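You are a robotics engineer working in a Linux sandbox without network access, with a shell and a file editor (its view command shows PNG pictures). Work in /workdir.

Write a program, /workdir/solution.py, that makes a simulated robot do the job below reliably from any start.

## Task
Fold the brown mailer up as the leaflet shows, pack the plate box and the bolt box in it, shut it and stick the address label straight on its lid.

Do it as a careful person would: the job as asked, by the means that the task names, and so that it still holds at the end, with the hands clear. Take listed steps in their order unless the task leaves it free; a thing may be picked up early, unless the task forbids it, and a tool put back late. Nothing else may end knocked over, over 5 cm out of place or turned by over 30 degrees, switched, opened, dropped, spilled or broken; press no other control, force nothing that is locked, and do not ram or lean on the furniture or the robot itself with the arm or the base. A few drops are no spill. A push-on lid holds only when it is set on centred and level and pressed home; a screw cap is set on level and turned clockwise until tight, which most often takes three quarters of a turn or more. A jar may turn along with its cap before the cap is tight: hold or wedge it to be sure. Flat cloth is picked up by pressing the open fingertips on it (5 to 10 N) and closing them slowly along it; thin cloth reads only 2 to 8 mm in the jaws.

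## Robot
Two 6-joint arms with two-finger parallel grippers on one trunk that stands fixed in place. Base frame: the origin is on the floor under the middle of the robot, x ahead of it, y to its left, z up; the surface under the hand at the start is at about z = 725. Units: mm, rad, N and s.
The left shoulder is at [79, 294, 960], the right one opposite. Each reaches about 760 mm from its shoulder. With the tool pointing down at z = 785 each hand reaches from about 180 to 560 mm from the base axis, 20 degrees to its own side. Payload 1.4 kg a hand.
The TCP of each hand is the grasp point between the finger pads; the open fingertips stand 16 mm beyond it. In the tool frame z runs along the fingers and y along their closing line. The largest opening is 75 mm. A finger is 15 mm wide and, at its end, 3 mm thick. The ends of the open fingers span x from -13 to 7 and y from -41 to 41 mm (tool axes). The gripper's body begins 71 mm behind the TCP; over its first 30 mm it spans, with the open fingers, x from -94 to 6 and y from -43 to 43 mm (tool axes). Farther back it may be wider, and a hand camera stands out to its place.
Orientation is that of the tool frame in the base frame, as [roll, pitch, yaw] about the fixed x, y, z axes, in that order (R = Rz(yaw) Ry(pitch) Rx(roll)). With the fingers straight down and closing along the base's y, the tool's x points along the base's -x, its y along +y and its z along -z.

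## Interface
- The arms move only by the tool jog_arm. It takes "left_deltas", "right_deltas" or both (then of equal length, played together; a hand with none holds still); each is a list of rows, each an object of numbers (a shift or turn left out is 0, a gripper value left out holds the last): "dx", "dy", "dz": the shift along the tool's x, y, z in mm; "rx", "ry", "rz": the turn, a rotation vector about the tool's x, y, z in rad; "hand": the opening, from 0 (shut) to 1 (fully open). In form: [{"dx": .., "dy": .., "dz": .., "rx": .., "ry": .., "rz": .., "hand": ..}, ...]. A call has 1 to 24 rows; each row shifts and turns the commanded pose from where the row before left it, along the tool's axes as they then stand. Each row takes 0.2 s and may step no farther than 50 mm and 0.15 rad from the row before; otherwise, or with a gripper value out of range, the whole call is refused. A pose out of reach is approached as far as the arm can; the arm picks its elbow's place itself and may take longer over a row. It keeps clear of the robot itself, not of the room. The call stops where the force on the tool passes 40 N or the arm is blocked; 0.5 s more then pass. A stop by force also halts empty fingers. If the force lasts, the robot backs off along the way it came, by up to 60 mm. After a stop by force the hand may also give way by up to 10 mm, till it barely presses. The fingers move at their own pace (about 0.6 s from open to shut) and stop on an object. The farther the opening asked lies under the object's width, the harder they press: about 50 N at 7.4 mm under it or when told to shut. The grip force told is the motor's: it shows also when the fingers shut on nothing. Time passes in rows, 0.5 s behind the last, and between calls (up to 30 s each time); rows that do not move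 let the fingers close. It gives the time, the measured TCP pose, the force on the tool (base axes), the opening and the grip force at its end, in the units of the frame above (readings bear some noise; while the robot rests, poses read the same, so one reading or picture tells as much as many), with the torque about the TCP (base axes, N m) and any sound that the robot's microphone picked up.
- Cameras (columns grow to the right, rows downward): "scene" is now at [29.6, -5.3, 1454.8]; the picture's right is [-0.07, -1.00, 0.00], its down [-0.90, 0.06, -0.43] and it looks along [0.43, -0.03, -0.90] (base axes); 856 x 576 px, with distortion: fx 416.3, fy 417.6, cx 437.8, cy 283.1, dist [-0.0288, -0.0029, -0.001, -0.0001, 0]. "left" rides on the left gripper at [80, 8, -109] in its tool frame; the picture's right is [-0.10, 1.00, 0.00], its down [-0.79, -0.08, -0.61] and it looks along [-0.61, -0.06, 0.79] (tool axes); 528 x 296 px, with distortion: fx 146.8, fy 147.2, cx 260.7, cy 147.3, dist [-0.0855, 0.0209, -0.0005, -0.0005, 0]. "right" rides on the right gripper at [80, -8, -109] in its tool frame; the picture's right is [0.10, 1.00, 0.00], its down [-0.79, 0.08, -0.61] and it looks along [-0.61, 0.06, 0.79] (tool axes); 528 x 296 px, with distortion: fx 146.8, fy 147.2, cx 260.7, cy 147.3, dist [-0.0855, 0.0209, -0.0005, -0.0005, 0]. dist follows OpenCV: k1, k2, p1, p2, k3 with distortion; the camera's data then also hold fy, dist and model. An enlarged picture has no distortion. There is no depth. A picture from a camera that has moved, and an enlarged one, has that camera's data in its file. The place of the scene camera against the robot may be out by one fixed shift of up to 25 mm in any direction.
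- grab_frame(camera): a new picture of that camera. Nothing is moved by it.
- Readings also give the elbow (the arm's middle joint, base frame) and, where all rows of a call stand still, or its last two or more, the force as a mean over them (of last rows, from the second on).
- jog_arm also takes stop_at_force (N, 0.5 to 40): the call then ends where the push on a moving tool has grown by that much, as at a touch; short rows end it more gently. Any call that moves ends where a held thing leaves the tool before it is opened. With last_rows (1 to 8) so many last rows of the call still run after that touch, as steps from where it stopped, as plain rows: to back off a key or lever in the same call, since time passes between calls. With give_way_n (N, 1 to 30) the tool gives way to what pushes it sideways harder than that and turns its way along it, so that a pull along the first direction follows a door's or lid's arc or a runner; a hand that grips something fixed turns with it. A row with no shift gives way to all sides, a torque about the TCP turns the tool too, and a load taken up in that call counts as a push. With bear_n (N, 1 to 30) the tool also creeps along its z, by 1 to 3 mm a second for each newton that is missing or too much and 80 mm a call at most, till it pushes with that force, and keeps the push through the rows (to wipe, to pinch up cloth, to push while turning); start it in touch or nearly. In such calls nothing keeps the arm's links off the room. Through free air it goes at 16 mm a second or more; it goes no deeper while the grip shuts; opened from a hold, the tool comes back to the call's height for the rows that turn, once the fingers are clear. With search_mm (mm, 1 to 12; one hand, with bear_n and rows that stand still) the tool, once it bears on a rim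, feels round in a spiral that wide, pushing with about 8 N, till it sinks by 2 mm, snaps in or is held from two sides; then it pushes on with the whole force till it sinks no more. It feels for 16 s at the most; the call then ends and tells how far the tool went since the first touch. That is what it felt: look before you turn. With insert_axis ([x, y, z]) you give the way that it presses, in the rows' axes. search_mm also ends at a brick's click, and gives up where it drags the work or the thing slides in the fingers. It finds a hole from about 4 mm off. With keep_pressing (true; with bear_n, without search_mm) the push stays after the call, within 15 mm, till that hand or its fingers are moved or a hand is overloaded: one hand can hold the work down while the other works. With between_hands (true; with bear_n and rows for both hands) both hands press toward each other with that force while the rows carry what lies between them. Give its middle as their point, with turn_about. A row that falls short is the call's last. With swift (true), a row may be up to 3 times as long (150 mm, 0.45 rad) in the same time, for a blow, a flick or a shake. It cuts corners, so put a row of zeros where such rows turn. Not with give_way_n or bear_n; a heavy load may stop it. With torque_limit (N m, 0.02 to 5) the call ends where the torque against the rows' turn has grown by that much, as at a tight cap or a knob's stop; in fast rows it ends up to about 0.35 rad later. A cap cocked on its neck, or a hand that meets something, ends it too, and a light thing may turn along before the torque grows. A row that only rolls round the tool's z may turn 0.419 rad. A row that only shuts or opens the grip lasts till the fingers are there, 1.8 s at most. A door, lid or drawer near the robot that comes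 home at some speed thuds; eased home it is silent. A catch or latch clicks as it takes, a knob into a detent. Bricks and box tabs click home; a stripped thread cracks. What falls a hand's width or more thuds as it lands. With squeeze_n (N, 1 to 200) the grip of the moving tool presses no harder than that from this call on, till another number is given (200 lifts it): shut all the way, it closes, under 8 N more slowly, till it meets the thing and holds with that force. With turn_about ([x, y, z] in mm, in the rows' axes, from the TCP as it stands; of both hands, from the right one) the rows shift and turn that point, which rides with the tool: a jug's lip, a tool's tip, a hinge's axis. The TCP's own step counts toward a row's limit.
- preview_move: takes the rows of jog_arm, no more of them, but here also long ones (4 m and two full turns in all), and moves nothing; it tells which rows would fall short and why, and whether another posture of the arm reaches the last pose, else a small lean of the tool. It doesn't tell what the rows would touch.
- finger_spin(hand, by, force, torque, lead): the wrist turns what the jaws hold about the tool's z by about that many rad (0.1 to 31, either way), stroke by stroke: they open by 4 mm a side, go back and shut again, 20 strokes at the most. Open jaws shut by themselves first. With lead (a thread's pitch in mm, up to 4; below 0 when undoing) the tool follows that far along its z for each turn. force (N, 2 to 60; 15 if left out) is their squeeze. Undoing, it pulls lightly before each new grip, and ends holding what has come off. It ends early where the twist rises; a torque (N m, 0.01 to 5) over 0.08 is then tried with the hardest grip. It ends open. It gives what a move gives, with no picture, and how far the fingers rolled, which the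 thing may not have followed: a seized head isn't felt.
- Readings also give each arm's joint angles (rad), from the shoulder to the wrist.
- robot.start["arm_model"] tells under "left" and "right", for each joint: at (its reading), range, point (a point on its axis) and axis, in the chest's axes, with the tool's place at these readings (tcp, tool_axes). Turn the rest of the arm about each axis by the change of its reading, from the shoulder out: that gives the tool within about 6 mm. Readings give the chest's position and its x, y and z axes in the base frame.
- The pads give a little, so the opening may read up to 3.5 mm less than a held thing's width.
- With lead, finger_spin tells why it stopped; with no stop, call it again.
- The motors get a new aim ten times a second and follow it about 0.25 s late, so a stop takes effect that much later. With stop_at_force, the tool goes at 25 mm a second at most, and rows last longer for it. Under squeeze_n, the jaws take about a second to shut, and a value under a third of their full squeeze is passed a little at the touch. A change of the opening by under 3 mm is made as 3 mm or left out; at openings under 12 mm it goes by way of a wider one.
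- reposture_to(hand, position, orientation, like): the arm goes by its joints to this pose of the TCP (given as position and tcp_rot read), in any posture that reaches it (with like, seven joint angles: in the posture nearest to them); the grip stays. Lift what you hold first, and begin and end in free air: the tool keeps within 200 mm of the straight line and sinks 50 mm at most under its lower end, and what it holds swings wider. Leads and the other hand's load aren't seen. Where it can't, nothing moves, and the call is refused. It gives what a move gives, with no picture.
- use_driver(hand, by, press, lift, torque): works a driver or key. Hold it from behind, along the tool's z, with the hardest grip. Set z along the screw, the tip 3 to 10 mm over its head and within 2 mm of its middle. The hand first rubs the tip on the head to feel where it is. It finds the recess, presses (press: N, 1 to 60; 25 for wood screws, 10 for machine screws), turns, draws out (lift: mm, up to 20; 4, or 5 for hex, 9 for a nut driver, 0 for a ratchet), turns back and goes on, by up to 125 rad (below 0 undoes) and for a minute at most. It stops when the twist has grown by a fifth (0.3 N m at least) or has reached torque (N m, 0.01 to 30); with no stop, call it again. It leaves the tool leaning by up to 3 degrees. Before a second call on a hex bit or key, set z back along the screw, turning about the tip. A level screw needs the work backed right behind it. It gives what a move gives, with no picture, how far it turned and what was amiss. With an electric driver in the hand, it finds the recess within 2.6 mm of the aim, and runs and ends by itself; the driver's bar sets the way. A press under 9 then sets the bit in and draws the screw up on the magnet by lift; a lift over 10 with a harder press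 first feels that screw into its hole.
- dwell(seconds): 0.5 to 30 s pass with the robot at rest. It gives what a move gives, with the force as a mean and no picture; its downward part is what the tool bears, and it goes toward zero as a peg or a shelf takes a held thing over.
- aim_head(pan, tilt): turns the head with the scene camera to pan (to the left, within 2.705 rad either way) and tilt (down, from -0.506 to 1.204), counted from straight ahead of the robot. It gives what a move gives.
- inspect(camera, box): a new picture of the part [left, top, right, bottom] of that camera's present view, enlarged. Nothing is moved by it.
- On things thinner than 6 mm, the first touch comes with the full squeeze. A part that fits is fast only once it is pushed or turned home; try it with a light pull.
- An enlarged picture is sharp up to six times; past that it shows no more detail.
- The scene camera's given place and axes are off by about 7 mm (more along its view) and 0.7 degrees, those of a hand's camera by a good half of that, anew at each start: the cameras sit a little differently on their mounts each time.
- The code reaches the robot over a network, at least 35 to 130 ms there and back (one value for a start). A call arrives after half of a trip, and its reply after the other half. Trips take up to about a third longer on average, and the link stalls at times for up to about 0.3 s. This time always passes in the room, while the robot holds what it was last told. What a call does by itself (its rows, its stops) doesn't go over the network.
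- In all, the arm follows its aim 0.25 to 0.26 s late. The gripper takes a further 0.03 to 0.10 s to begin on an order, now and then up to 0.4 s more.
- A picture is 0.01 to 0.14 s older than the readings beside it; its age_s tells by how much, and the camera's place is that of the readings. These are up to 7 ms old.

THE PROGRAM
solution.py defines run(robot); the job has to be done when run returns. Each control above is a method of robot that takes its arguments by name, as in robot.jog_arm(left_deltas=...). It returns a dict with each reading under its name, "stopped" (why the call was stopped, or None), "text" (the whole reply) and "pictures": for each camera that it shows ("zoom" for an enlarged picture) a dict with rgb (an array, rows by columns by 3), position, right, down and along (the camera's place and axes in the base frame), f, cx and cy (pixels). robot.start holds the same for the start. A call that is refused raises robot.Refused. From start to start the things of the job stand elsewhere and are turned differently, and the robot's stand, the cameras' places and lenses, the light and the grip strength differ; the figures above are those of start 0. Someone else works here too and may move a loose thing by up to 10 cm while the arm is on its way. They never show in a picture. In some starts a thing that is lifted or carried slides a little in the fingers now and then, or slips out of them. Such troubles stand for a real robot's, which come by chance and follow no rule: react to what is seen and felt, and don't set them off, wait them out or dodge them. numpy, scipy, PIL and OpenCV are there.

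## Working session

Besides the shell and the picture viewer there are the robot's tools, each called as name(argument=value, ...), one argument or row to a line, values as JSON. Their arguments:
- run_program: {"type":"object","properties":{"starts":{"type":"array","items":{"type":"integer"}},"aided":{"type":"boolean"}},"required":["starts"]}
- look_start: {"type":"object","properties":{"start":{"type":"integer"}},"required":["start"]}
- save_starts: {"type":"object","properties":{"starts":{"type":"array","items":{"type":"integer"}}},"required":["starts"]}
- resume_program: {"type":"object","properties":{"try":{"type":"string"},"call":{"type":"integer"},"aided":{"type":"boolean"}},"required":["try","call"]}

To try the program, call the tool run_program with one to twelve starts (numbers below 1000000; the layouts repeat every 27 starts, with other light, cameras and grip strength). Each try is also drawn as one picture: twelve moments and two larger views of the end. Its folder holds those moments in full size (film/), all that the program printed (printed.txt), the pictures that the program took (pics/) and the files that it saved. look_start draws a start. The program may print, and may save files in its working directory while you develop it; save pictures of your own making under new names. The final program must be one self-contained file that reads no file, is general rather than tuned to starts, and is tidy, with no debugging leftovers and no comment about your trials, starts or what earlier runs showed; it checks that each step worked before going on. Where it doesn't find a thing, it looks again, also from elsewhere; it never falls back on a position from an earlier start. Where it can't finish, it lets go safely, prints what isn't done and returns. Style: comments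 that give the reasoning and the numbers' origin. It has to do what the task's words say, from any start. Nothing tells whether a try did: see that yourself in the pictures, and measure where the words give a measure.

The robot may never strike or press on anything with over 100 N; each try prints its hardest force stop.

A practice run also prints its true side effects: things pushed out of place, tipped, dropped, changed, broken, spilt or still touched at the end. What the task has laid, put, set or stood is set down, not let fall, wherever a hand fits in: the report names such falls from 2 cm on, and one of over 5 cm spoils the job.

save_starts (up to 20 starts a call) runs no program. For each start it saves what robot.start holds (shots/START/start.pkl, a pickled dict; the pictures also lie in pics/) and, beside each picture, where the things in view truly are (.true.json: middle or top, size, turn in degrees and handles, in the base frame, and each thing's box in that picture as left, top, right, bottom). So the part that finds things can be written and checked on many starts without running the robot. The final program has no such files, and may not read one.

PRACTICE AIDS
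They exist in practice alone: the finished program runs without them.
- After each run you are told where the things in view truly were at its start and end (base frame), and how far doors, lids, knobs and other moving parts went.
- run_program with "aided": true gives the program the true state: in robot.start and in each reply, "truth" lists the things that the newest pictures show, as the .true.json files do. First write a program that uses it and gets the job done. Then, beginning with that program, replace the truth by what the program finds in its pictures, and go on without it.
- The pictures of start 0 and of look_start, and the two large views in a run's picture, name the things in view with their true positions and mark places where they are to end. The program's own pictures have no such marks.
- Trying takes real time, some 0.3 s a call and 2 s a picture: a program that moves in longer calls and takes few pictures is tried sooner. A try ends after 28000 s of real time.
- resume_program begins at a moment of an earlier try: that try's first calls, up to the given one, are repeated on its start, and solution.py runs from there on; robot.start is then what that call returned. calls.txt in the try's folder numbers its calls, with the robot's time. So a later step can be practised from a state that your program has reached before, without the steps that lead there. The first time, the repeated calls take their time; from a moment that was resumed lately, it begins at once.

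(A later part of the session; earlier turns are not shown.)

View /workdir/runs/145_start192/film.png

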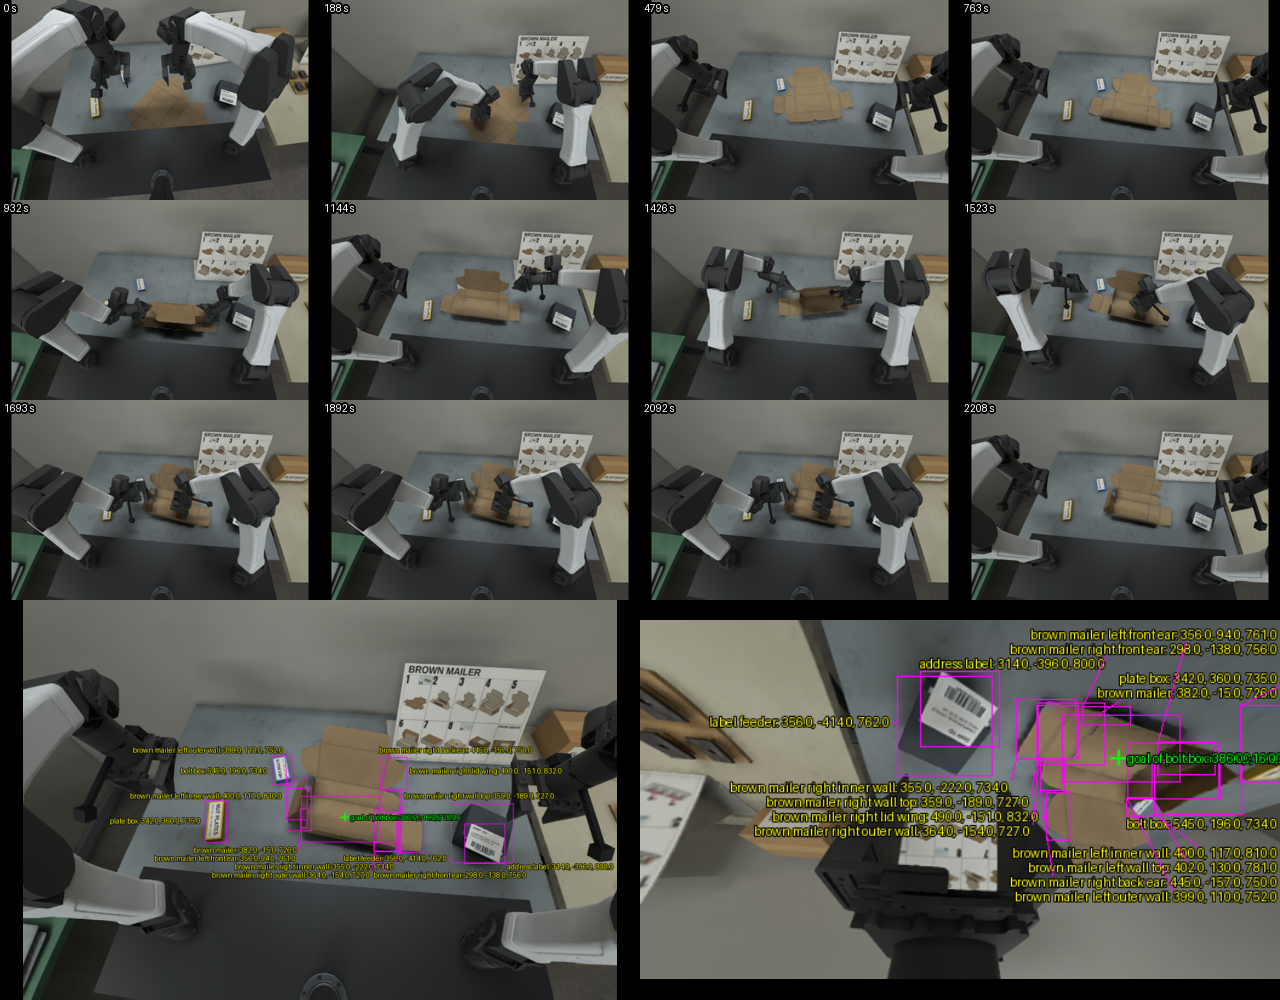

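View /workdir/runs/145_start193/film.png

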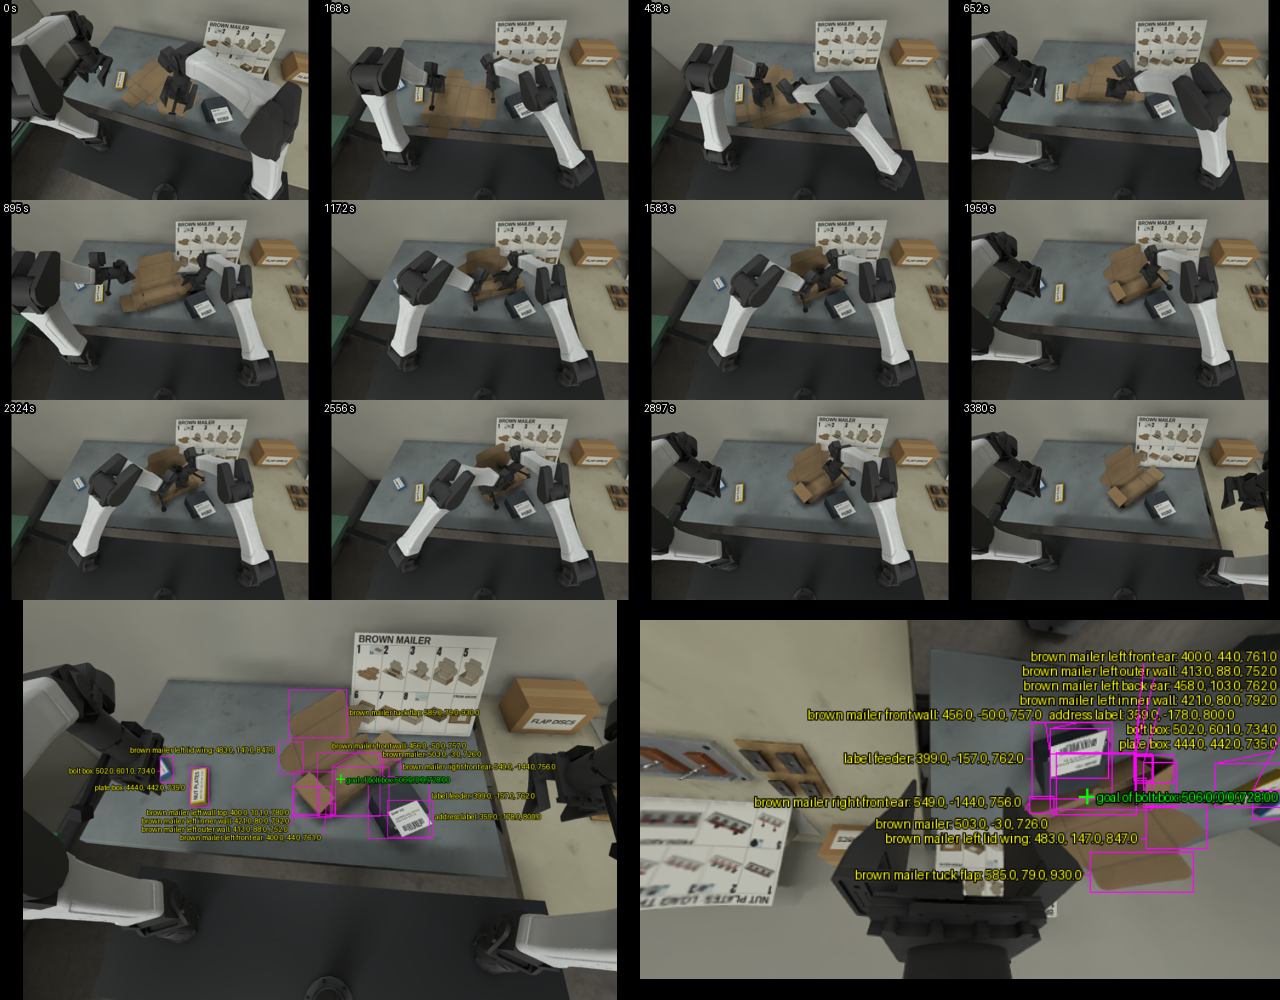

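View /workdir/runs/145_start200/film.png

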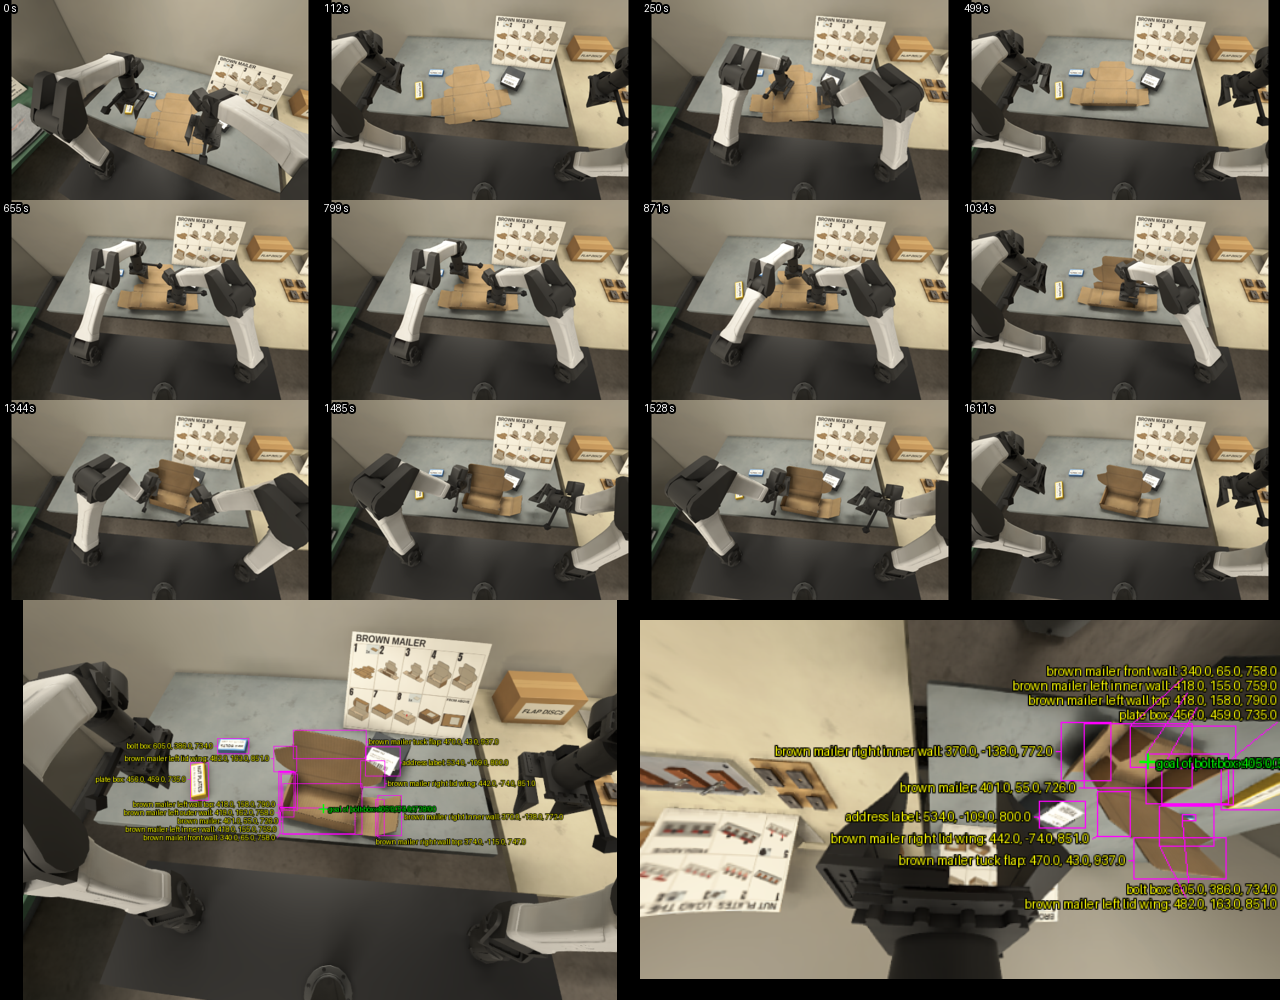

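```bash
cd /workdir; cat src/g_moves.py
```

```text
# ---------------------------------------------------------------- the folds, as aims in the mailer's frame
#
# A crease keeps about 0.58 of the angle that it is held at for some seconds, so all flaps are overfolded.
# The long creases yield at about 0.33 N m, the wings' at 0.15 and the ears' at 0.05; the forces follow
# from that. Each class has `work`, the aims by hand that decide where the mailer may lie for it.

AWAY = vec(0, 1, 0)
# The opening of a hand that holds the card down: fingertips so far apart keep it from turning.
STANCE = 62


def mirrored(hand, x, y, z, azimuth, tilt, camera, opening=0, force=0):
    """An aim that is given for the left hand, or its mirror image for the right one."""
    if hand == "right":
        x, azimuth, camera = -x, 180 - azimuth, 180 - camera
    return Aim((x, y, z), pointing(azimuth, tilt, camera), opening, -force * UP)


class Pry:
    """Raises a flat flap: one fingertip stands just inside its crease, the other squeezes its cut edge, and
    the hand rolls about the first. The slight roll at the start sets the outer fingertip on the table."""

    def __init__(self, hand, hinge, length, side, lean, stiff=False):
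        self.hand, self.hinge, self.length, self.wide = hand, hinge, length, min(length + 18, OPEN)
        # The arm's pull on the edge (N), and by how much the jaws are told to stay wider than the flap.
        self.pull, self.spare = (9, -2.6) if stiff else (5, 0.5)
        self.R = hinge.astride(90 - 2.3, side, lean)
        self.stand = Aim(hinge.at(0, -max(9, 66 - length), -CARD / 2), self.R, self.wide, at=self.inner(self.wide))
        self.work = {hand: [Aim(self.stand.point, hinge.astride(88 + roll, side, lean), self.wide, -20 * UP, self.stand.at)
                            for roll in (0, 15, 30, 44, 50)]}

    def inner(self, opening):
        return fingertip(self.R, -self.hinge.flat, opening)


class FrontFold:
    """One finger goes under the pried front wall and pushes it over; the other stays ahead of the wall."""

    def __init__(self, hand, first=0, over=142):
        self.hand, side, hinge = hand, vec(-SIDE[hand], 0, 0), crease("front", {}, x=SIDE[hand] * 70)

        def finger(point, attack, force=None):
            R = hinge.astride(attack, side, 38)
            return Aim(point, R, 40, force, fingertip(R, hinge.flat, 40))
        # The wall is a mere spring up to the angle that it was last bent to. At about 140 degrees the ears meet the side flaps.
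        spring = max(first, 20), max(first / 0.58, 50)
        self.arc = [finger(hinge.at(a, np.interp(a, (20, 60), (52, 45)), np.interp(a, (20, 60), (12, 2.5))), np.interp(a, (50, 130), (60, 90)),
                           np.interp(a, spring, (1, 6)) * hinge.normal(a)) for a in np.linspace(max(first, 32), over, 16)]
        self.entry = [finger(hinge.at(0, r, -z), 60) for r, z in ((76, 50), (76, 36), (72, 8), (52, 8))]
        if first > 32:
            self.entry = [self.arc[0].moved(out * hinge.along(first) - 10 * hinge.normal(first)) for out in (55, 0)]
        self.out = [finger(hinge.at(a, r, 6), 75) for a, r in ((120, 45), (100, 45), (78, 45), (80, 88))]
        self.work = {hand: self.entry + self.arc[1::2], OTHER[hand]: [mirrored(OTHER[hand], -35, 25, CARD, 120, 12, -90, STANCE, 22)]}
        self.shapes = [{"front": a} for a in (90, 120, over)]


class BackFold:
    """A pried wing, lightly pinched, is the handle by which lid and back wall are swung over."""

    def __init__(self, hand, angles, over=142):
        self.hand, self.over, self.flat = hand, over, angles["back"] < 15
        self.pries = [Pry(hand, crease(f"{hand} wing", {}, y=y), 54.5, AWAY, lean) for y, lean in ((202, 42), (188, 46), (202, 30))]
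        self.entry = [self.grip(0, 0, 50, 76, 30), self.grip(0, 0, 50, 68, 4), self.grip(0, 0, 50, 24, 4)]
        self.pinch = [self.grip(0, 0, opening, 24, 5 + (opening == 0)) for opening in (40, 30, 20, 10, 7, 0)]
        start = 3 if self.flat else min(angles["back"], 62)
        self.first, self.second = self.arc(start, start + 17, 84), self.arc(46, 84, over)
        if not self.flat:
            # After a fold that fell short the wing stands free in the air.
            spot = crease(f"{hand} wing", angles, y=192).at(angles[f"{hand} wing"], 24)
            self.pinch = [Aim(spot, self.first[0].R, opening) for opening in (50, 20, 0)]
            self.entry = [self.pinch[0].moved(-back * self.first[0].R[:, 2]) for back in (65, 0)]
        # The other hand must be able to stand on the base, and then on its side flap.
        self.work = {hand: self.entry + self.first[::3] + self.second[::-3],
                     OTHER[hand]: [mirrored(OTHER[hand], *stand, STANCE, 26) for stand in ((0, -25, CARD, 90, 12, -90), (-148, -19, CARD, 0, 24, 0))]}

    def grip(self, angle, force=0.0, opening=0, radius=22, under=None):
        # The wing bends and turns in the pinch on the way, which keeps the wrist within its range.
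        lean, bend = np.interp(angle, (0, 20, 85, 125), (26, 20, -25, -42)), np.interp(angle, (0, 70, 142), (27, 24, -12))
        wall, wing = crease("back", {}), crease(f"{self.hand} wing", {"back": angle}, y=192)
        R = wing.astride(bend, wall.along(angle), lean)
        point = wing.at(bend, radius, 2) if under is None else wing.at(0, radius, -under)
        return Aim(point, R, opening, force * wall.normal(angle), fingertip(R, -wing.normal(bend), opening))

    def arc(self, start, loaded, end):
        return [self.grip(a, np.interp(a, (start, loaded), (0.3, 2.6))) for a in np.linspace(start, end, int((end - start) / 8) + 1)]


class SideRoll:
    """One finger lifts the pried side and bends its inner wall over; then the other finger backs the outer
    wall, and the hand shuts on both. Last, the palm presses the tabs into their slots."""

    def __init__(self, hand, first=0, bent=17):
        """`first` and `bent` are the angles that outer and inner wall have kept from an earlier go."""
        self.hand, self.root = hand, crease(f"{hand} outer", {}, y=29)
        low = np.interp(bent, (12, 17), (1, 5))
        self.entry = [self.finger(self.root.at(0, r, -z), 48, 0) for r, z in ((150, 40), (141, low), (120, low))]
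        # The inner crease gives by some 25 degrees under the push. The finger moves down the inner wall as
        # soon as it can, lest that wall slip away under it.
        bent = max(bent, 15)
        self.lift = [self.pushing(up, bent + np.interp(up, (0, 25), (9, 25)), 50, np.interp(up, (15, 45), (1.8, 2.2)),
                                  OPEN if first > 15 else np.interp(up, (35, 75), (0, OPEN)), np.interp(up, (15, 45), (50, 32)), np.interp(up, (0, 35), (12, 1)))
                     for up in np.linspace(max(first, 4), 84, 12)]
        self.bend = [self.pushing(87, over, attack, 150 / radius, OPEN, radius, lean=lean)
                     for over, attack, radius, lean in ((46, 52, 37, 33), (58, 57, 43, 38), (70, 62, 48, 43), (82, 66, 50, 48)) if over > min(bent + 20, 80)]
        self.close = [self.closing(over) for over in (88, 100, 110, 120, 130, 142, 155, 168) if over > min(bent, 115)]
        if bent > 60 and first > 15:
            # A push on so bent an inner wall would bend it on, not raise the outer one.
            self.bend = self.bend * int(bent < 80)
            R = self.root.astride(62, AWAY, 48)
            self.lift = [Aim(self.root.at(up, 48, 2), R, OPEN, 3.5 * self.root.normal(up), fingertip(R, self.root.flat)) for up in np.linspace(min(first, 80), 88, 8)]
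        if first > 15:
            self.entry = [self.lift[0].moved(15 * self.root.flat - back * self.lift[0].R[:, 2]) for back in (50, 0)]
        shut = Aim(self.root.at(90, 17, -3.2), self.close[-1].R, 0, at=self.close[-1].at * (1, 0, 1))
        self.palm = shut.tcp + shut.R @ PALM
        rolled = [Aim(self.palm, self.attitude(roll), 20, -24 * UP, PALM) for roll in (0, 22)]
        self.work = {hand: self.entry + (self.lift + self.bend + self.close)[::2] + rolled}
        self.stand = {OTHER[hand]: [mirrored(OTHER[hand], -59, -25, CARD, 90, 12, -90, STANCE, 22)]}
        # The back ear lies under the lid's wing, which leaves the hand about one way to fold it.
        self.ear = {hand: [mirrored(hand, -149, 68, 25, 0, 52, -84), mirrored(hand, -64, 48, 25, 49, 52, -35)]}

    def attitude(self, roll):
        return self.root.astride(90 + roll, AWAY, 48)

    def shape(self, up, over):
        """The side's creases with its outer wall at `up` and its inner wall bent by `over` against that."""
        top = np.interp(over, (0, 40, 125, 180), (0, 10, 10, 60))
        return {f"{self.hand} outer": up, f"{self.hand} top": top, f"{self.hand} inner": over - top}

    def finger(self, point, attack, opening, force=None, lean=30):
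        R = self.root.astride(attack, AWAY, lean)
        return Aim(point, R, opening, force, fingertip(R, self.root.normal(attack), opening))

    def on_wall(self, up, over, radius, behind=1.0):
        return outside(self.shape(up, over), f"{self.hand} inner", SIDE[self.hand] * (177.4 + radius), 29, behind)

    def pushing(self, up, over, attack, force, opening, radius=50, behind=1.0, lean=30):
        point, normal = self.on_wall(up, over, radius, behind)
        return self.finger(point, attack, opening, force * normal, lean)

    def closing(self, over):
        """The outer fingertip on the outer wall, with the inner one where it bends the inner wall to `over`."""
        attack, point = np.interp(over, (90, 135, 160), (66, 84, 90)), self.on_wall(88, over, np.interp(over, (85, 140), (51, 43)))[0]
        opening = ((self.root.at(88, 42, CARD / 2) - point) @ self.root.flat) / sin(attack) - 1
        inner = self.finger(point, attack, opening, lean=48)
        at = fingertip(inner.R, self.root.flat, opening)
        return Aim(inner.tcp + inner.R @ at, inner.R, opening, np.interp(over, (110, 170), (-4, 0)) * UP, at)


def front_grip(hand):
    """A pinch on the front wall. It leans far outwards, clear of lid and wings."""
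    hinge = crease("front", {}, x=45 * SIDE[hand])
    return Aim(hinge.at(90, 36), hinge.astride(90, vec(-SIDE[hand], 0, 0), 42), 24)


def side_grip(hand):
    """A pinch on a locked side wall, whose middle lies 3 mm inside its crease."""
    hinge = crease(f"{hand} outer", {}, y=29)
    return Aim(hinge.at(90, 28, -3.2), hinge.astride(90, AWAY, 48), 32)


class WingFold:
    """The wing is pinched and turned about its crease; a push would fold the lid as well."""

    def __init__(self, hand, angles, over=146):
        self.hand, self.over, self.first = hand, over, angles[f"{hand} wing"]
        self.hinge = crease(f"{hand} wing", angles, y=209)
        # Its own weight does not keep the box from turning along. So the other hand lays the slanted edges
        # of its fingers across the side wall, where it is out of the way.
        self.rest = Aim((-105 * SIDE[hand], -24, 66), mirrored(OTHER[hand], 0, 0, 0, 0, 51, 0).R, 24, at=vec(-19, 0, 1))
        self.work = {hand: [self.grip(self.first, 40, 55), self.grip(88, 36, 55)] + [self.grip(a) for a in np.linspace(self.first, over, 6)],
                     OTHER[hand]: [self.rest.moved(0, force=-9 * UP)]}

    def grip(self, angle, opening=0, back=0):
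        R = self.hinge.astride(angle, -UP, 49) @ yawed(180)
        return Aim(self.hinge.at(angle, 35) - back * R[:, 2], R, opening)


class TuckFold:
    """The tuck's crease is as stiff as the lid's, so a push would fold the lid instead. The left hand
    pinches the tuck and turns it, while it leans on the lid the other way; then it sets the lid upright."""

    def __init__(self, angles, over=122, back=-45):
        self.angles, lid, first = angles, angles["lid"], angles["tuck"]
        self.entry = [self.grip(lid, first, 0, 50, 78), self.grip(lid, first, 0, 50)]
        self.arc = [self.grip(np.interp(a, (first, over), (lid, back)), a, np.interp(a, (first, first + 40), (0, 5))) for a in np.linspace(first, over, 14)]
        self.forward = [self.grip(a, over + back - a, force) for a, force in zip(np.linspace(back, 6, 6), (4, 2, 0, -1, -2, -2))]
        self.out = [self.grip(-2, 70)] + [self.grip(-2, 70, 0, 50)] * 3 + [self.grip(-2, 70, 0, 50, 78)]
        self.work = {"left": self.entry + self.arc[1::3] + self.forward[1::2] + self.out[-1:]}

    def grip(self, lid, tuck, force=0.0, opening=0, radius=24):
        hinge = crease("tuck", {**self.angles, "lid": lid}, x=-10)
        aim = Aim(hinge.at(tuck, radius), hinge.astride(tuck, vec(1, 0, 0), 40), opening)
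        # Equal and opposite moments at both creases are one force through the lid's middle.
        middle = hinge.at(0, -59)
        return Aim(middle, aim.R, opening, -force * hinge.raised, (middle - aim.tcp) @ aim.R)


class LidFold:
    """One fingertip of the left hand bends the tuck under and the other comes behind the lid. So held, the lid
    is carried down till the tuck is behind the front wall. Then the hand rolls onto the finger on the lid,
    which lets the tuck out, and presses. Only the tuck's spring against the front wall keeps the lid shut,
    so the tuck is bent little farther than the 102 degrees that it takes to pass that wall."""

    BENT, ROLL, RADIUS, SIDEWAYS = 118, 30, 36, vec(1, 0, 0)

    def __init__(self, angles):
        self.angles, lid, first = angles, angles["lid"], min(angles["tuck"], 100)
        self.entry = self.bending(lid, first, 20, 0, 30)
        self.bend = [self.bending(np.interp(a, (first, self.BENT), (lid, 8)), a, np.interp(a, (100, self.BENT), (20, 0)), np.interp(a, (first, first + 25), (1, 5)))
                     for a in np.linspace(first, self.BENT, 9)]
        self.carry = [self.carrying(a) for a in np.linspace(10, 72, 15)]
        self.roll = [self.pressing(72, aslant, opening) for aslant, opening in ((33, 42), (39, 46), (48, 52), (60, 58), (72, 62))]
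        self.press = [self.pressing(a, a, 62) for a in (76, 81, 86, 90)]
        self.work = {"left": [self.entry] + self.bend[::4] + self.carry[::4] + self.roll[::2] + self.press[-1:]}

    def fold(self, lid):
        return crease("tuck", {**self.angles, "lid": lid}, x=5)

    def bending(self, lid, tuck, gap, force, behind=CARD / 2):
        hinge, aslant = self.fold(lid), np.interp(tuck, (70, self.BENT - 10), (5, self.ROLL))
        point, R = hinge.at(tuck, self.RADIUS, behind), hinge.astride(-aslant, self.SIDEWAYS, 45)
        opening = min(((point - hinge.point) @ hinge.raised + CARD / 2 + gap) / cos(aslant) - 2, OPEN)
        return Aim(point, R, opening, force * unit(hinge.at(0, -118) - point), fingertip(R, hinge.raised, opening))

    def carrying(self, lid):
        # Bearing down shuts the lid, which takes 3.6 N there, and keeps the box from sliding.
        down = np.interp(lid, (20, 60), (6.5, 4.2))
        return self.bending(lid, self.BENT, 0, 0).moved(0, force=-down * UP - max(3.6 - down * sin(lid), 0) / cos(lid) * AWAY)

    def pressing(self, lid, aslant, opening, force=5.5):
        hinge = self.fold(lid)
        R = hinge.astride(-aslant, self.SIDEWAYS, 45)
        return Aim(hinge.at(0, -self.RADIUS, CARD / 2), R, opening, -force * UP, fingertip(R, -hinge.normal(-aslant), opening))


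def box_grip(name, lean, end, along):
    """A grip across the box, in its own axes, with the fingertips 5 mm above its underside."""
    R = yawed(end) @ axes(vec(sin(lean), 0, -cos(lean)), vec(1, 0, 0))
    return Aim((along, 0, 5 - SIZES[name][2] / 2), R, SIZES[name][1] + 22, at=fingertip(R, UP) * (1, 0, 1))


def lowering(name):
    """The box's places on its way into the mailer. The fingers are too thick to stand between a box and a
    wall, so the first box goes to the back wall tilted."""
    x, tilt, ys = {"plate box": (-12, 22, (0, 8, 16, 31, 31)), "bolt box": (15, 0, (-14, -22, -23, -18, -18))}[name]
    floor = CARD + SIZES[name][1] / 2 * sin(tilt) + SIZES[name][2] / 2 * cos(tilt)
    return [Block((x, y, floor + up), turn(vec(np.radians(tilt), 0, 0)), SIZES[name]) for y, up in zip(ys, (80, 40, 20, 3, -1.5))]
```

```bash
cd /workdir; cat src/m_job.py
```

```text
# ---------------------------------------------------------------- the job

# Where fingertips may stand on the card: x from, to, y from, to.
BASE = (-100, 100, -58, 58)
LID = ("lid", "tuck", "left wing", "right wing")
FLAPS = {"left": (-168, -110, -58, 58), "right": (110, 168, -58, 58)}


# A thing in a hand: the thing as a block in the tool's frame, the aim that puts it back, and how it is to be laid.
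Carried = namedtuple("Carried", "hand held origin manner")


def stack(aims):
    return np.array([a.tcp for a in aims]), np.array([a.R for a in aims])


def together(*works):
    return {hand: sum((work.get(hand, []) for work in works), []) for hand in HANDS if any(hand in work for work in works)}


def apart(a, b):
    """How far two frames differ (mm), with a degree as the 2 mm that it makes at the box's corners."""
    return np.linalg.norm(a.origin - b.origin) + 2 * abs(wrap(a.yaw - b.yaw))


def sweep(name, low, high, step=20):
    return [{name: angle} for angle in np.arange(low, high + 1, step)]


class Job:
    def __init__(self, robot):
        self.robot, self.rig = robot, Rig(robot)
        self.table, self.edge = 725.0, 0.0
        self.mailer, self.angles = None, dict.fromkeys(CREASES, np.float64(0))
        self.blocks, self.things = {}, {}
        self.holding, self.carried, self.locked, self.tried = None, None, set(), []
        self.ajar = 0.0       # how far above its place the lid was last felt
        self.random = np.random.default_rng(1)
        self.scene, self.scene_error = robot.start["pictures"]["scene"], (np.eye(3), np.zeros(3))

    # ------------------------------------------------------------ looking

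    def view(self, camera, points=None, hidden_by=None):
        """A new picture; with `points` an enlarged one of the part that shows them."""
        rig = self.rig
        error = self.scene_error if camera == "scene" else rig.camera_error(camera, rig.read(camera))
        balls = [arm_balls(rig.arms[h], *rig.pose(h), rig.opening(h), loaded=False) for h in HANDS]
        balls = np.vstack([b[0] for b in balls]), np.concatenate([b[1] for b in balls])
        if points is None:
            picture = self.robot.grab_frame(camera=camera)["pictures"][camera]
            self.scene = picture if camera == "scene" else self.scene
        else:
            whole = View(self.scene, balls, error)
            pixels = whole.project(points)
            low, high = np.maximum(pixels.min(0) - 20, 0), np.minimum(pixels.max(0) + 20, whole.size - 1)
            picture = self.robot.inspect(camera=camera, box=[int(v) for v in (*low, *high)])["pictures"]["zoom"]
        return View(picture, balls, error, hidden_by)

    def search(self, view):
        """Searches the whole view for the mailer, first within 60 degrees of its last turn; a shut box only
        there, as it looks the same either way round. Gives its place and the share of its outline that shows."""
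        turns = [] if self.mailer is None else [self.mailer.yaw + np.arange(-60, 61, 4)]
        best = None, -1
        for yaws in turns + [range(-180, 180, 4)] * int(self.bent("lid") < 45):
            card = Card(locate_card(view, self.angles, self.table, yaws), self.angles)
            card, found, _ = fit_card([view], card, {"place": (15, 4), "camera": (3, 0.3), "back": 3}, (8, 6, 4, 3, 3))
            self.note(f"search {share(found):.2f} {card.frame.origin} {card.frame.yaw:.0f}")
            best = max(best, (card.frame, share(found)), key=lambda option: option[1])
            if best[1] > 0.5:
                break
        return best

    def find_mailer(self):
        """Searches with the hands out of the way, and with the head turned otherwise if that is not enough."""
        for pan, tilt in ((0.08, 1.05), (0.08, 0.9), (-0.3, 1.05), (0.45, 1.05)):
            self.robot.aim_head(pan=pan, tilt=tilt)
            frame, matched = self.search(self.view("scene"))
            if matched > 0.5:
                self.mailer = frame
                return
        raise GiveUp("the mailer is not to be seen")

    def approach(self, hand, aim):
        """Takes the hand to an aim in the mailer's frame. A mailer that no hand holds may be moved meanwhile."""
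        self.travel(hand, aim.placed(self.mailer))
        if self.holding or self.dry:
            return
        view = self.view("scene")
        here = share(fit_card([view], Card(self.mailer, self.angles), {"place": (1.5, 0.5)}, (3, 3))[1])
        self.note(f"approach {here:.2f}")
        # Where it has stayed, over 60 % of its outline are found.
        if here < 0.6:
            frame, there = self.search(view)
            moved = there > here + 0.1 and apart(frame, self.mailer) > 8
            self.mailer = frame if moved else self.mailer
            if moved or here < 0.5:
                raise Blocked("the mailer is not where it was")

    def look(self, *doubts, place=(6, 2)):
        """Measures the mailer anew. Each doubt is a list of shapes that some creases may have by now;
        `place` says how far (mm, degrees) it may have moved. Gives the share of its outline that was found."""
        region = self.mailer(np.vstack([card_points({**self.angles, **shape}) for shapes in ([{}], *doubts) for shape in shapes]))
        view = self.view("scene", np.vstack([region + 20 * way for way in np.r_[np.eye(3), -np.eye(3)][[0, 1, 3, 4]]]))
        slack = {"place": place, "camera": (0.7, 0.1), **{name: 2.5 for name in CREASES if name not in locked_shape(self.locked)}}
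        card, found, _ = fit_card([view], Card(self.mailer, self.angles), slack, (40, 30, 20, 12, 8, 5, 4, 4))
        for shapes in doubts:
            card = likeliest(view, card, shapes)
        if doubts:
            card, found, _ = fit_card([view], card, {**slack, "place": (3, 1)}, (8, 5, 4, 4))
        self.note(f"look share {share(found):.2f} moved {self.mailer.local(card.frame.origin)[:2]} {card.frame.yaw - self.mailer.yaw:.1f}")
        self.shown(view, card, doubts)
        # The lid cannot sink past the walls, though from above it may look so.
        self.mailer, self.angles = card.frame, {**card.angles, **locked_shape(self.locked), "lid": min(card.angles["lid"], 91)}
        return share(found)

    def shown(self, view, card, doubts):
        pass

    def viewpoints(self, hand, count):
        """Poses over the blank whose pictures show much of its outline, with the wrist as varied as can be."""
        random, tree, outline = self.random, self.obstacles(), self.mailer(card_points({}))
        options = []
        while len(options) < 150:
            R = pointing(random.uniform(-180, 180), random.uniform(0, 55), random.uniform(-180, 180))
            aim = Aim(self.mailer(random.uniform(-200, 200), random.uniform(-130, 250), random.uniform(60, 140)), R, 0)
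            # The hand's camera sits 80 mm out and 109 mm back, and looks 38 degrees across the fingers.
            sight = unit(outline - aim.tcp - R @ vec(80, 0, -109)) @ R
            shown = (np.abs(sight @ vec(0.79, 0, 0.61)) < 0.85 * (sight @ vec(-0.61, 0, 0.79))) & (sight[:, 0] > -0.85)
            if shown.mean() > 0.55 and self.reach(hand, [aim]) > 0.2 and self.clearance(hand, [aim], tree)[0] > 50:
                options.append(aim)
        joints = self.rig.arms[hand].solve(*stack(options))[0]
        chosen = [int(np.argmax([a.point[2] - 200 * a.R[2, 2] for a in options]))]
        while len(chosen) < count:
            chosen.append(np.linalg.norm(joints[:, None] - joints[chosen], axis=2).min(1).argmax())
        return [options[chosen[0]]] + [options[i] for i in sorted(chosen[1:], key=lambda i: joints[i, 5])]

    def touch_spot(self, hand):
        """Where the hand reaches the blank best; if it hardly does, a spot on the bare table near it."""
        spots = [(x, 0, CARD) for x in range(-200, 201, 25)] + [(x, y, CARD) for x in (-70, 0, 70) for y in range(-90, 271, 30)]
        spots += [(x, y, 0) for x in range(-450, 451, 50) for y in range(-350, 551, 50)]
        aims = [Aim(self.mailer(*spot), pointing(0, 0, 180), 0) for spot in spots]
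        bare = np.array([spot[2] == 0 for spot in spots])
        room = np.min([100 * self.rig.margin(hand, *stack(aims)), [aim.point[0] - self.edge - 15 for aim in aims],
                       2 * self.clearance(hand, aims, self.obstacles(card=False), table=False) - 20], 0)
        off_card = self.obstacles().query([aim.point for aim in aims])[0] - 15
        return aims[np.where(bare, np.minimum(np.minimum(room, off_card), 20) - np.linalg.norm(spots, axis=1) / 100, room).argmax()]

    def calibrate(self):
        """Lets each hand look at the flat blank and touch it. Tells whether the blank lay still meanwhile."""
        calibration, first = Calibration(self.rig, self.mailer), self.mailer
        for hand in HANDS:
            count = 0
            for aim in self.viewpoints(hand, 8):
                self.travel(hand, aim)
                self.rig.wait(0.5)
                view = self.view(hand)
                _, found, covariance = fit_card([view], Card(self.mailer, {}), {"camera": (15, 5)}, (25, 25, 16, 12, 8, 5, 4, 3, 3))
                if share(found) > 0.65:
                    calibration.add_view(hand, view, covariance[-6:, -6:])
                    self.mailer, count = calibration.frame(), count + 1
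            if count < 5:
                return False
            # Pictures leave some doubt how far the camera is behind the fingertips; a touch settles it.
            spot = self.touch_spot(hand)
            self.travel(hand, spot.moved(25 * UP))
            # They are right to 4 mm, so a hand that stops higher up has met something else.
            if self.rig.touch(hand, spot) < spot.point[2] + 5:
                calibration.add_touch(hand, spot.point[2])
                self.mailer = calibration.frame()
            self.let_go(hand)
            self.park()
        if apart(self.search(self.view("scene"))[0], first) > 5:
            return False
        view = self.view("scene", self.mailer(card_points({})))
        fit_card([view], Card(self.mailer, {}), {"camera": (15, 1)}, (40, 30, 16, 12, 8, 5, 4, 3, 3))
        self.scene_error = view.error()
        self.note(f"calibrated misses {np.array([np.linalg.norm(m(calibration.found)) for m, _ in calibration.shots]) * 10} scene {view.eye - view.told[0]} {calibration.found * 10}")
        return True

    # ------------------------------------------------------------ getting about

    def obstacles(self, card=True):
        clouds = list(self.things.values()) + ([self.mailer(card_points(self.angles))] if card and self.mailer is not None else [])
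        return cKDTree(np.vstack(clouds + [np.zeros(3)]))

    def clearance(self, hand, aims, tree, table=True):
        """For each aim the arm's least distance from things, table, robot and other arm."""
        opening = self.rig.opening(hand) if aims[-1].opening is None else aims[-1].opening
        centres, radii = balls = arm_balls(self.rig.arms[hand], *stack(aims), opening)
        free = np.minimum(tree.query(centres)[0] - 3, centres[..., 2] - self.table + 20 * (not table)) - radii
        return np.minimum(free.min(-1), gap(balls, self.rig.balls(OTHER[hand])) - 15)

    def reach(self, hand, aims):
        return self.rig.margin(hand, *stack(aims)).min()

    def room(self, hand, aims, names):
        """How much room (mm) aims in the mailer's frame leave to things and to the named panels.
        The distance from the arm's limits counts too, with 100 mm for a radian."""
        arm, aims = self.rig.arms[hand], [a.placed(self.mailer) for a in aims]
        tree = cKDTree(np.vstack([self.mailer(card_points(self.angles, names)), *self.things.values()]))
        commands = map(np.array, zip(*[arm.command(a) for a in aims]))
        balls = [arm_balls(arm, a.tcp, a.R, a.opening) for a in aims]
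        free = min((tree.query(centres)[0] - radii).min() for centres, radii in balls)
        return min(free, 100 * self.reach(hand, aims), 100 * self.rig.margin(hand, *commands).min())

    def home(self, hand, aside=400):
        return Aim(vec(300, -SIDE[hand] * aside, self.table + 230), pointing(0, 10, 180), self.rig.aims[hand].opening)

    def park(self, aside=400):
        """Takes the hands that hold nothing to the sides, where they hide nothing."""
        for hand in HANDS:
            if hand != self.holding:
                self.travel(hand, self.home(hand, aside))

    def passage(self, hand, start, goal):
        """How much room (mm) the best way between two aims lacks, and that way. Where something stands in it,
        three waypoints (near the start, halfway, near the goal) are shifted at random till it is passed."""
        rig, random, tree = self.rig, np.random.default_rng(0), self.obstacles()
        direct = rig.glide(hand, start, goal)
        anchors = start, direct[(len(direct) - 1) // 2], goal
        # Wanted are 20 mm of room, and 0.06 rad to the joints' limits; less will do near an end that has less.
        wants = lambda path: np.c_[20 - self.clearance(hand, path, tree), 300 * (0.06 - rig.margin(hand, *stack(path)))]
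        first, last = wants([start, goal]) + 1

        def rate(shifts):
            stops = [start] + [a.moved(shift) for a, shift in zip(anchors, shifts) if shift.any()] + [goal]
            path = [a for one, two in zip(stops, stops[1:]) for a in rig.glide(hand, one, two)]
            gone = np.arange(len(path))[:, None] * (1.5, 5)
            lack = np.maximum(wants(path) - np.maximum(np.maximum(first - gone, last - gone[::-1]), 0), 0).sum(1)
            return lack.sum() + 3 * lack.max() + 0.01 * np.abs(shifts).sum(), lack.max(), shifts, path
        best = rate(np.zeros((3, 3)))
        for attempt in range(400):
            if best[1] < 0.5 + attempt / 100:
                break
            change = random.normal((0, 0, 0.5), 1, (3, 3)) * random.choice((10, 30, 60)) * (random.random((3, 1)) < 0.6)
            best = min(best, rate(best[2] * (random.random() > 0.1) + change), key=lambda option: option[0])
        self.note(f"travel {hand} attempt {attempt} lack {best[1]:.0f} ends {first} {last}")
        return best[1], best[3]

    def travel(self, hand, goal):
        """Takes a hand that is clear of everything to `goal`."""
        rig = self.rig
        if np.linalg.norm(goal.point - rig.aims[hand].point) < 1 and np.allclose(goal.R, rig.aims[hand].R):
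            return
        start = Aim(rig.aims[hand].point, rig.aims[hand].R, goal.opening, at=rig.aims[hand].at)
        lack, path = self.passage(hand, start, goal)
        if lack > 5:
            # What stands tall, like the open lid, is most easily passed by way of the parking place.
            home = self.home(hand).moved(0, goal.opening)
            lacks, (out, back) = zip(self.passage(hand, start, home), self.passage(hand, home, goal))
            path = out + back if max(lacks) < lack else path
        rig.go({hand: path}, step=45, swing=0.145)
        # In free air a hand whose command is known comes within 4 mm of its aim.
        if hand in rig.adrift or np.linalg.norm(rig.tip(hand, goal.at) - goal.point) > 8:
            self.note(f"reset {hand}")
            rig.reset(hand)
            rig.go({hand: goal})

    def note(self, *text):
        pass
```

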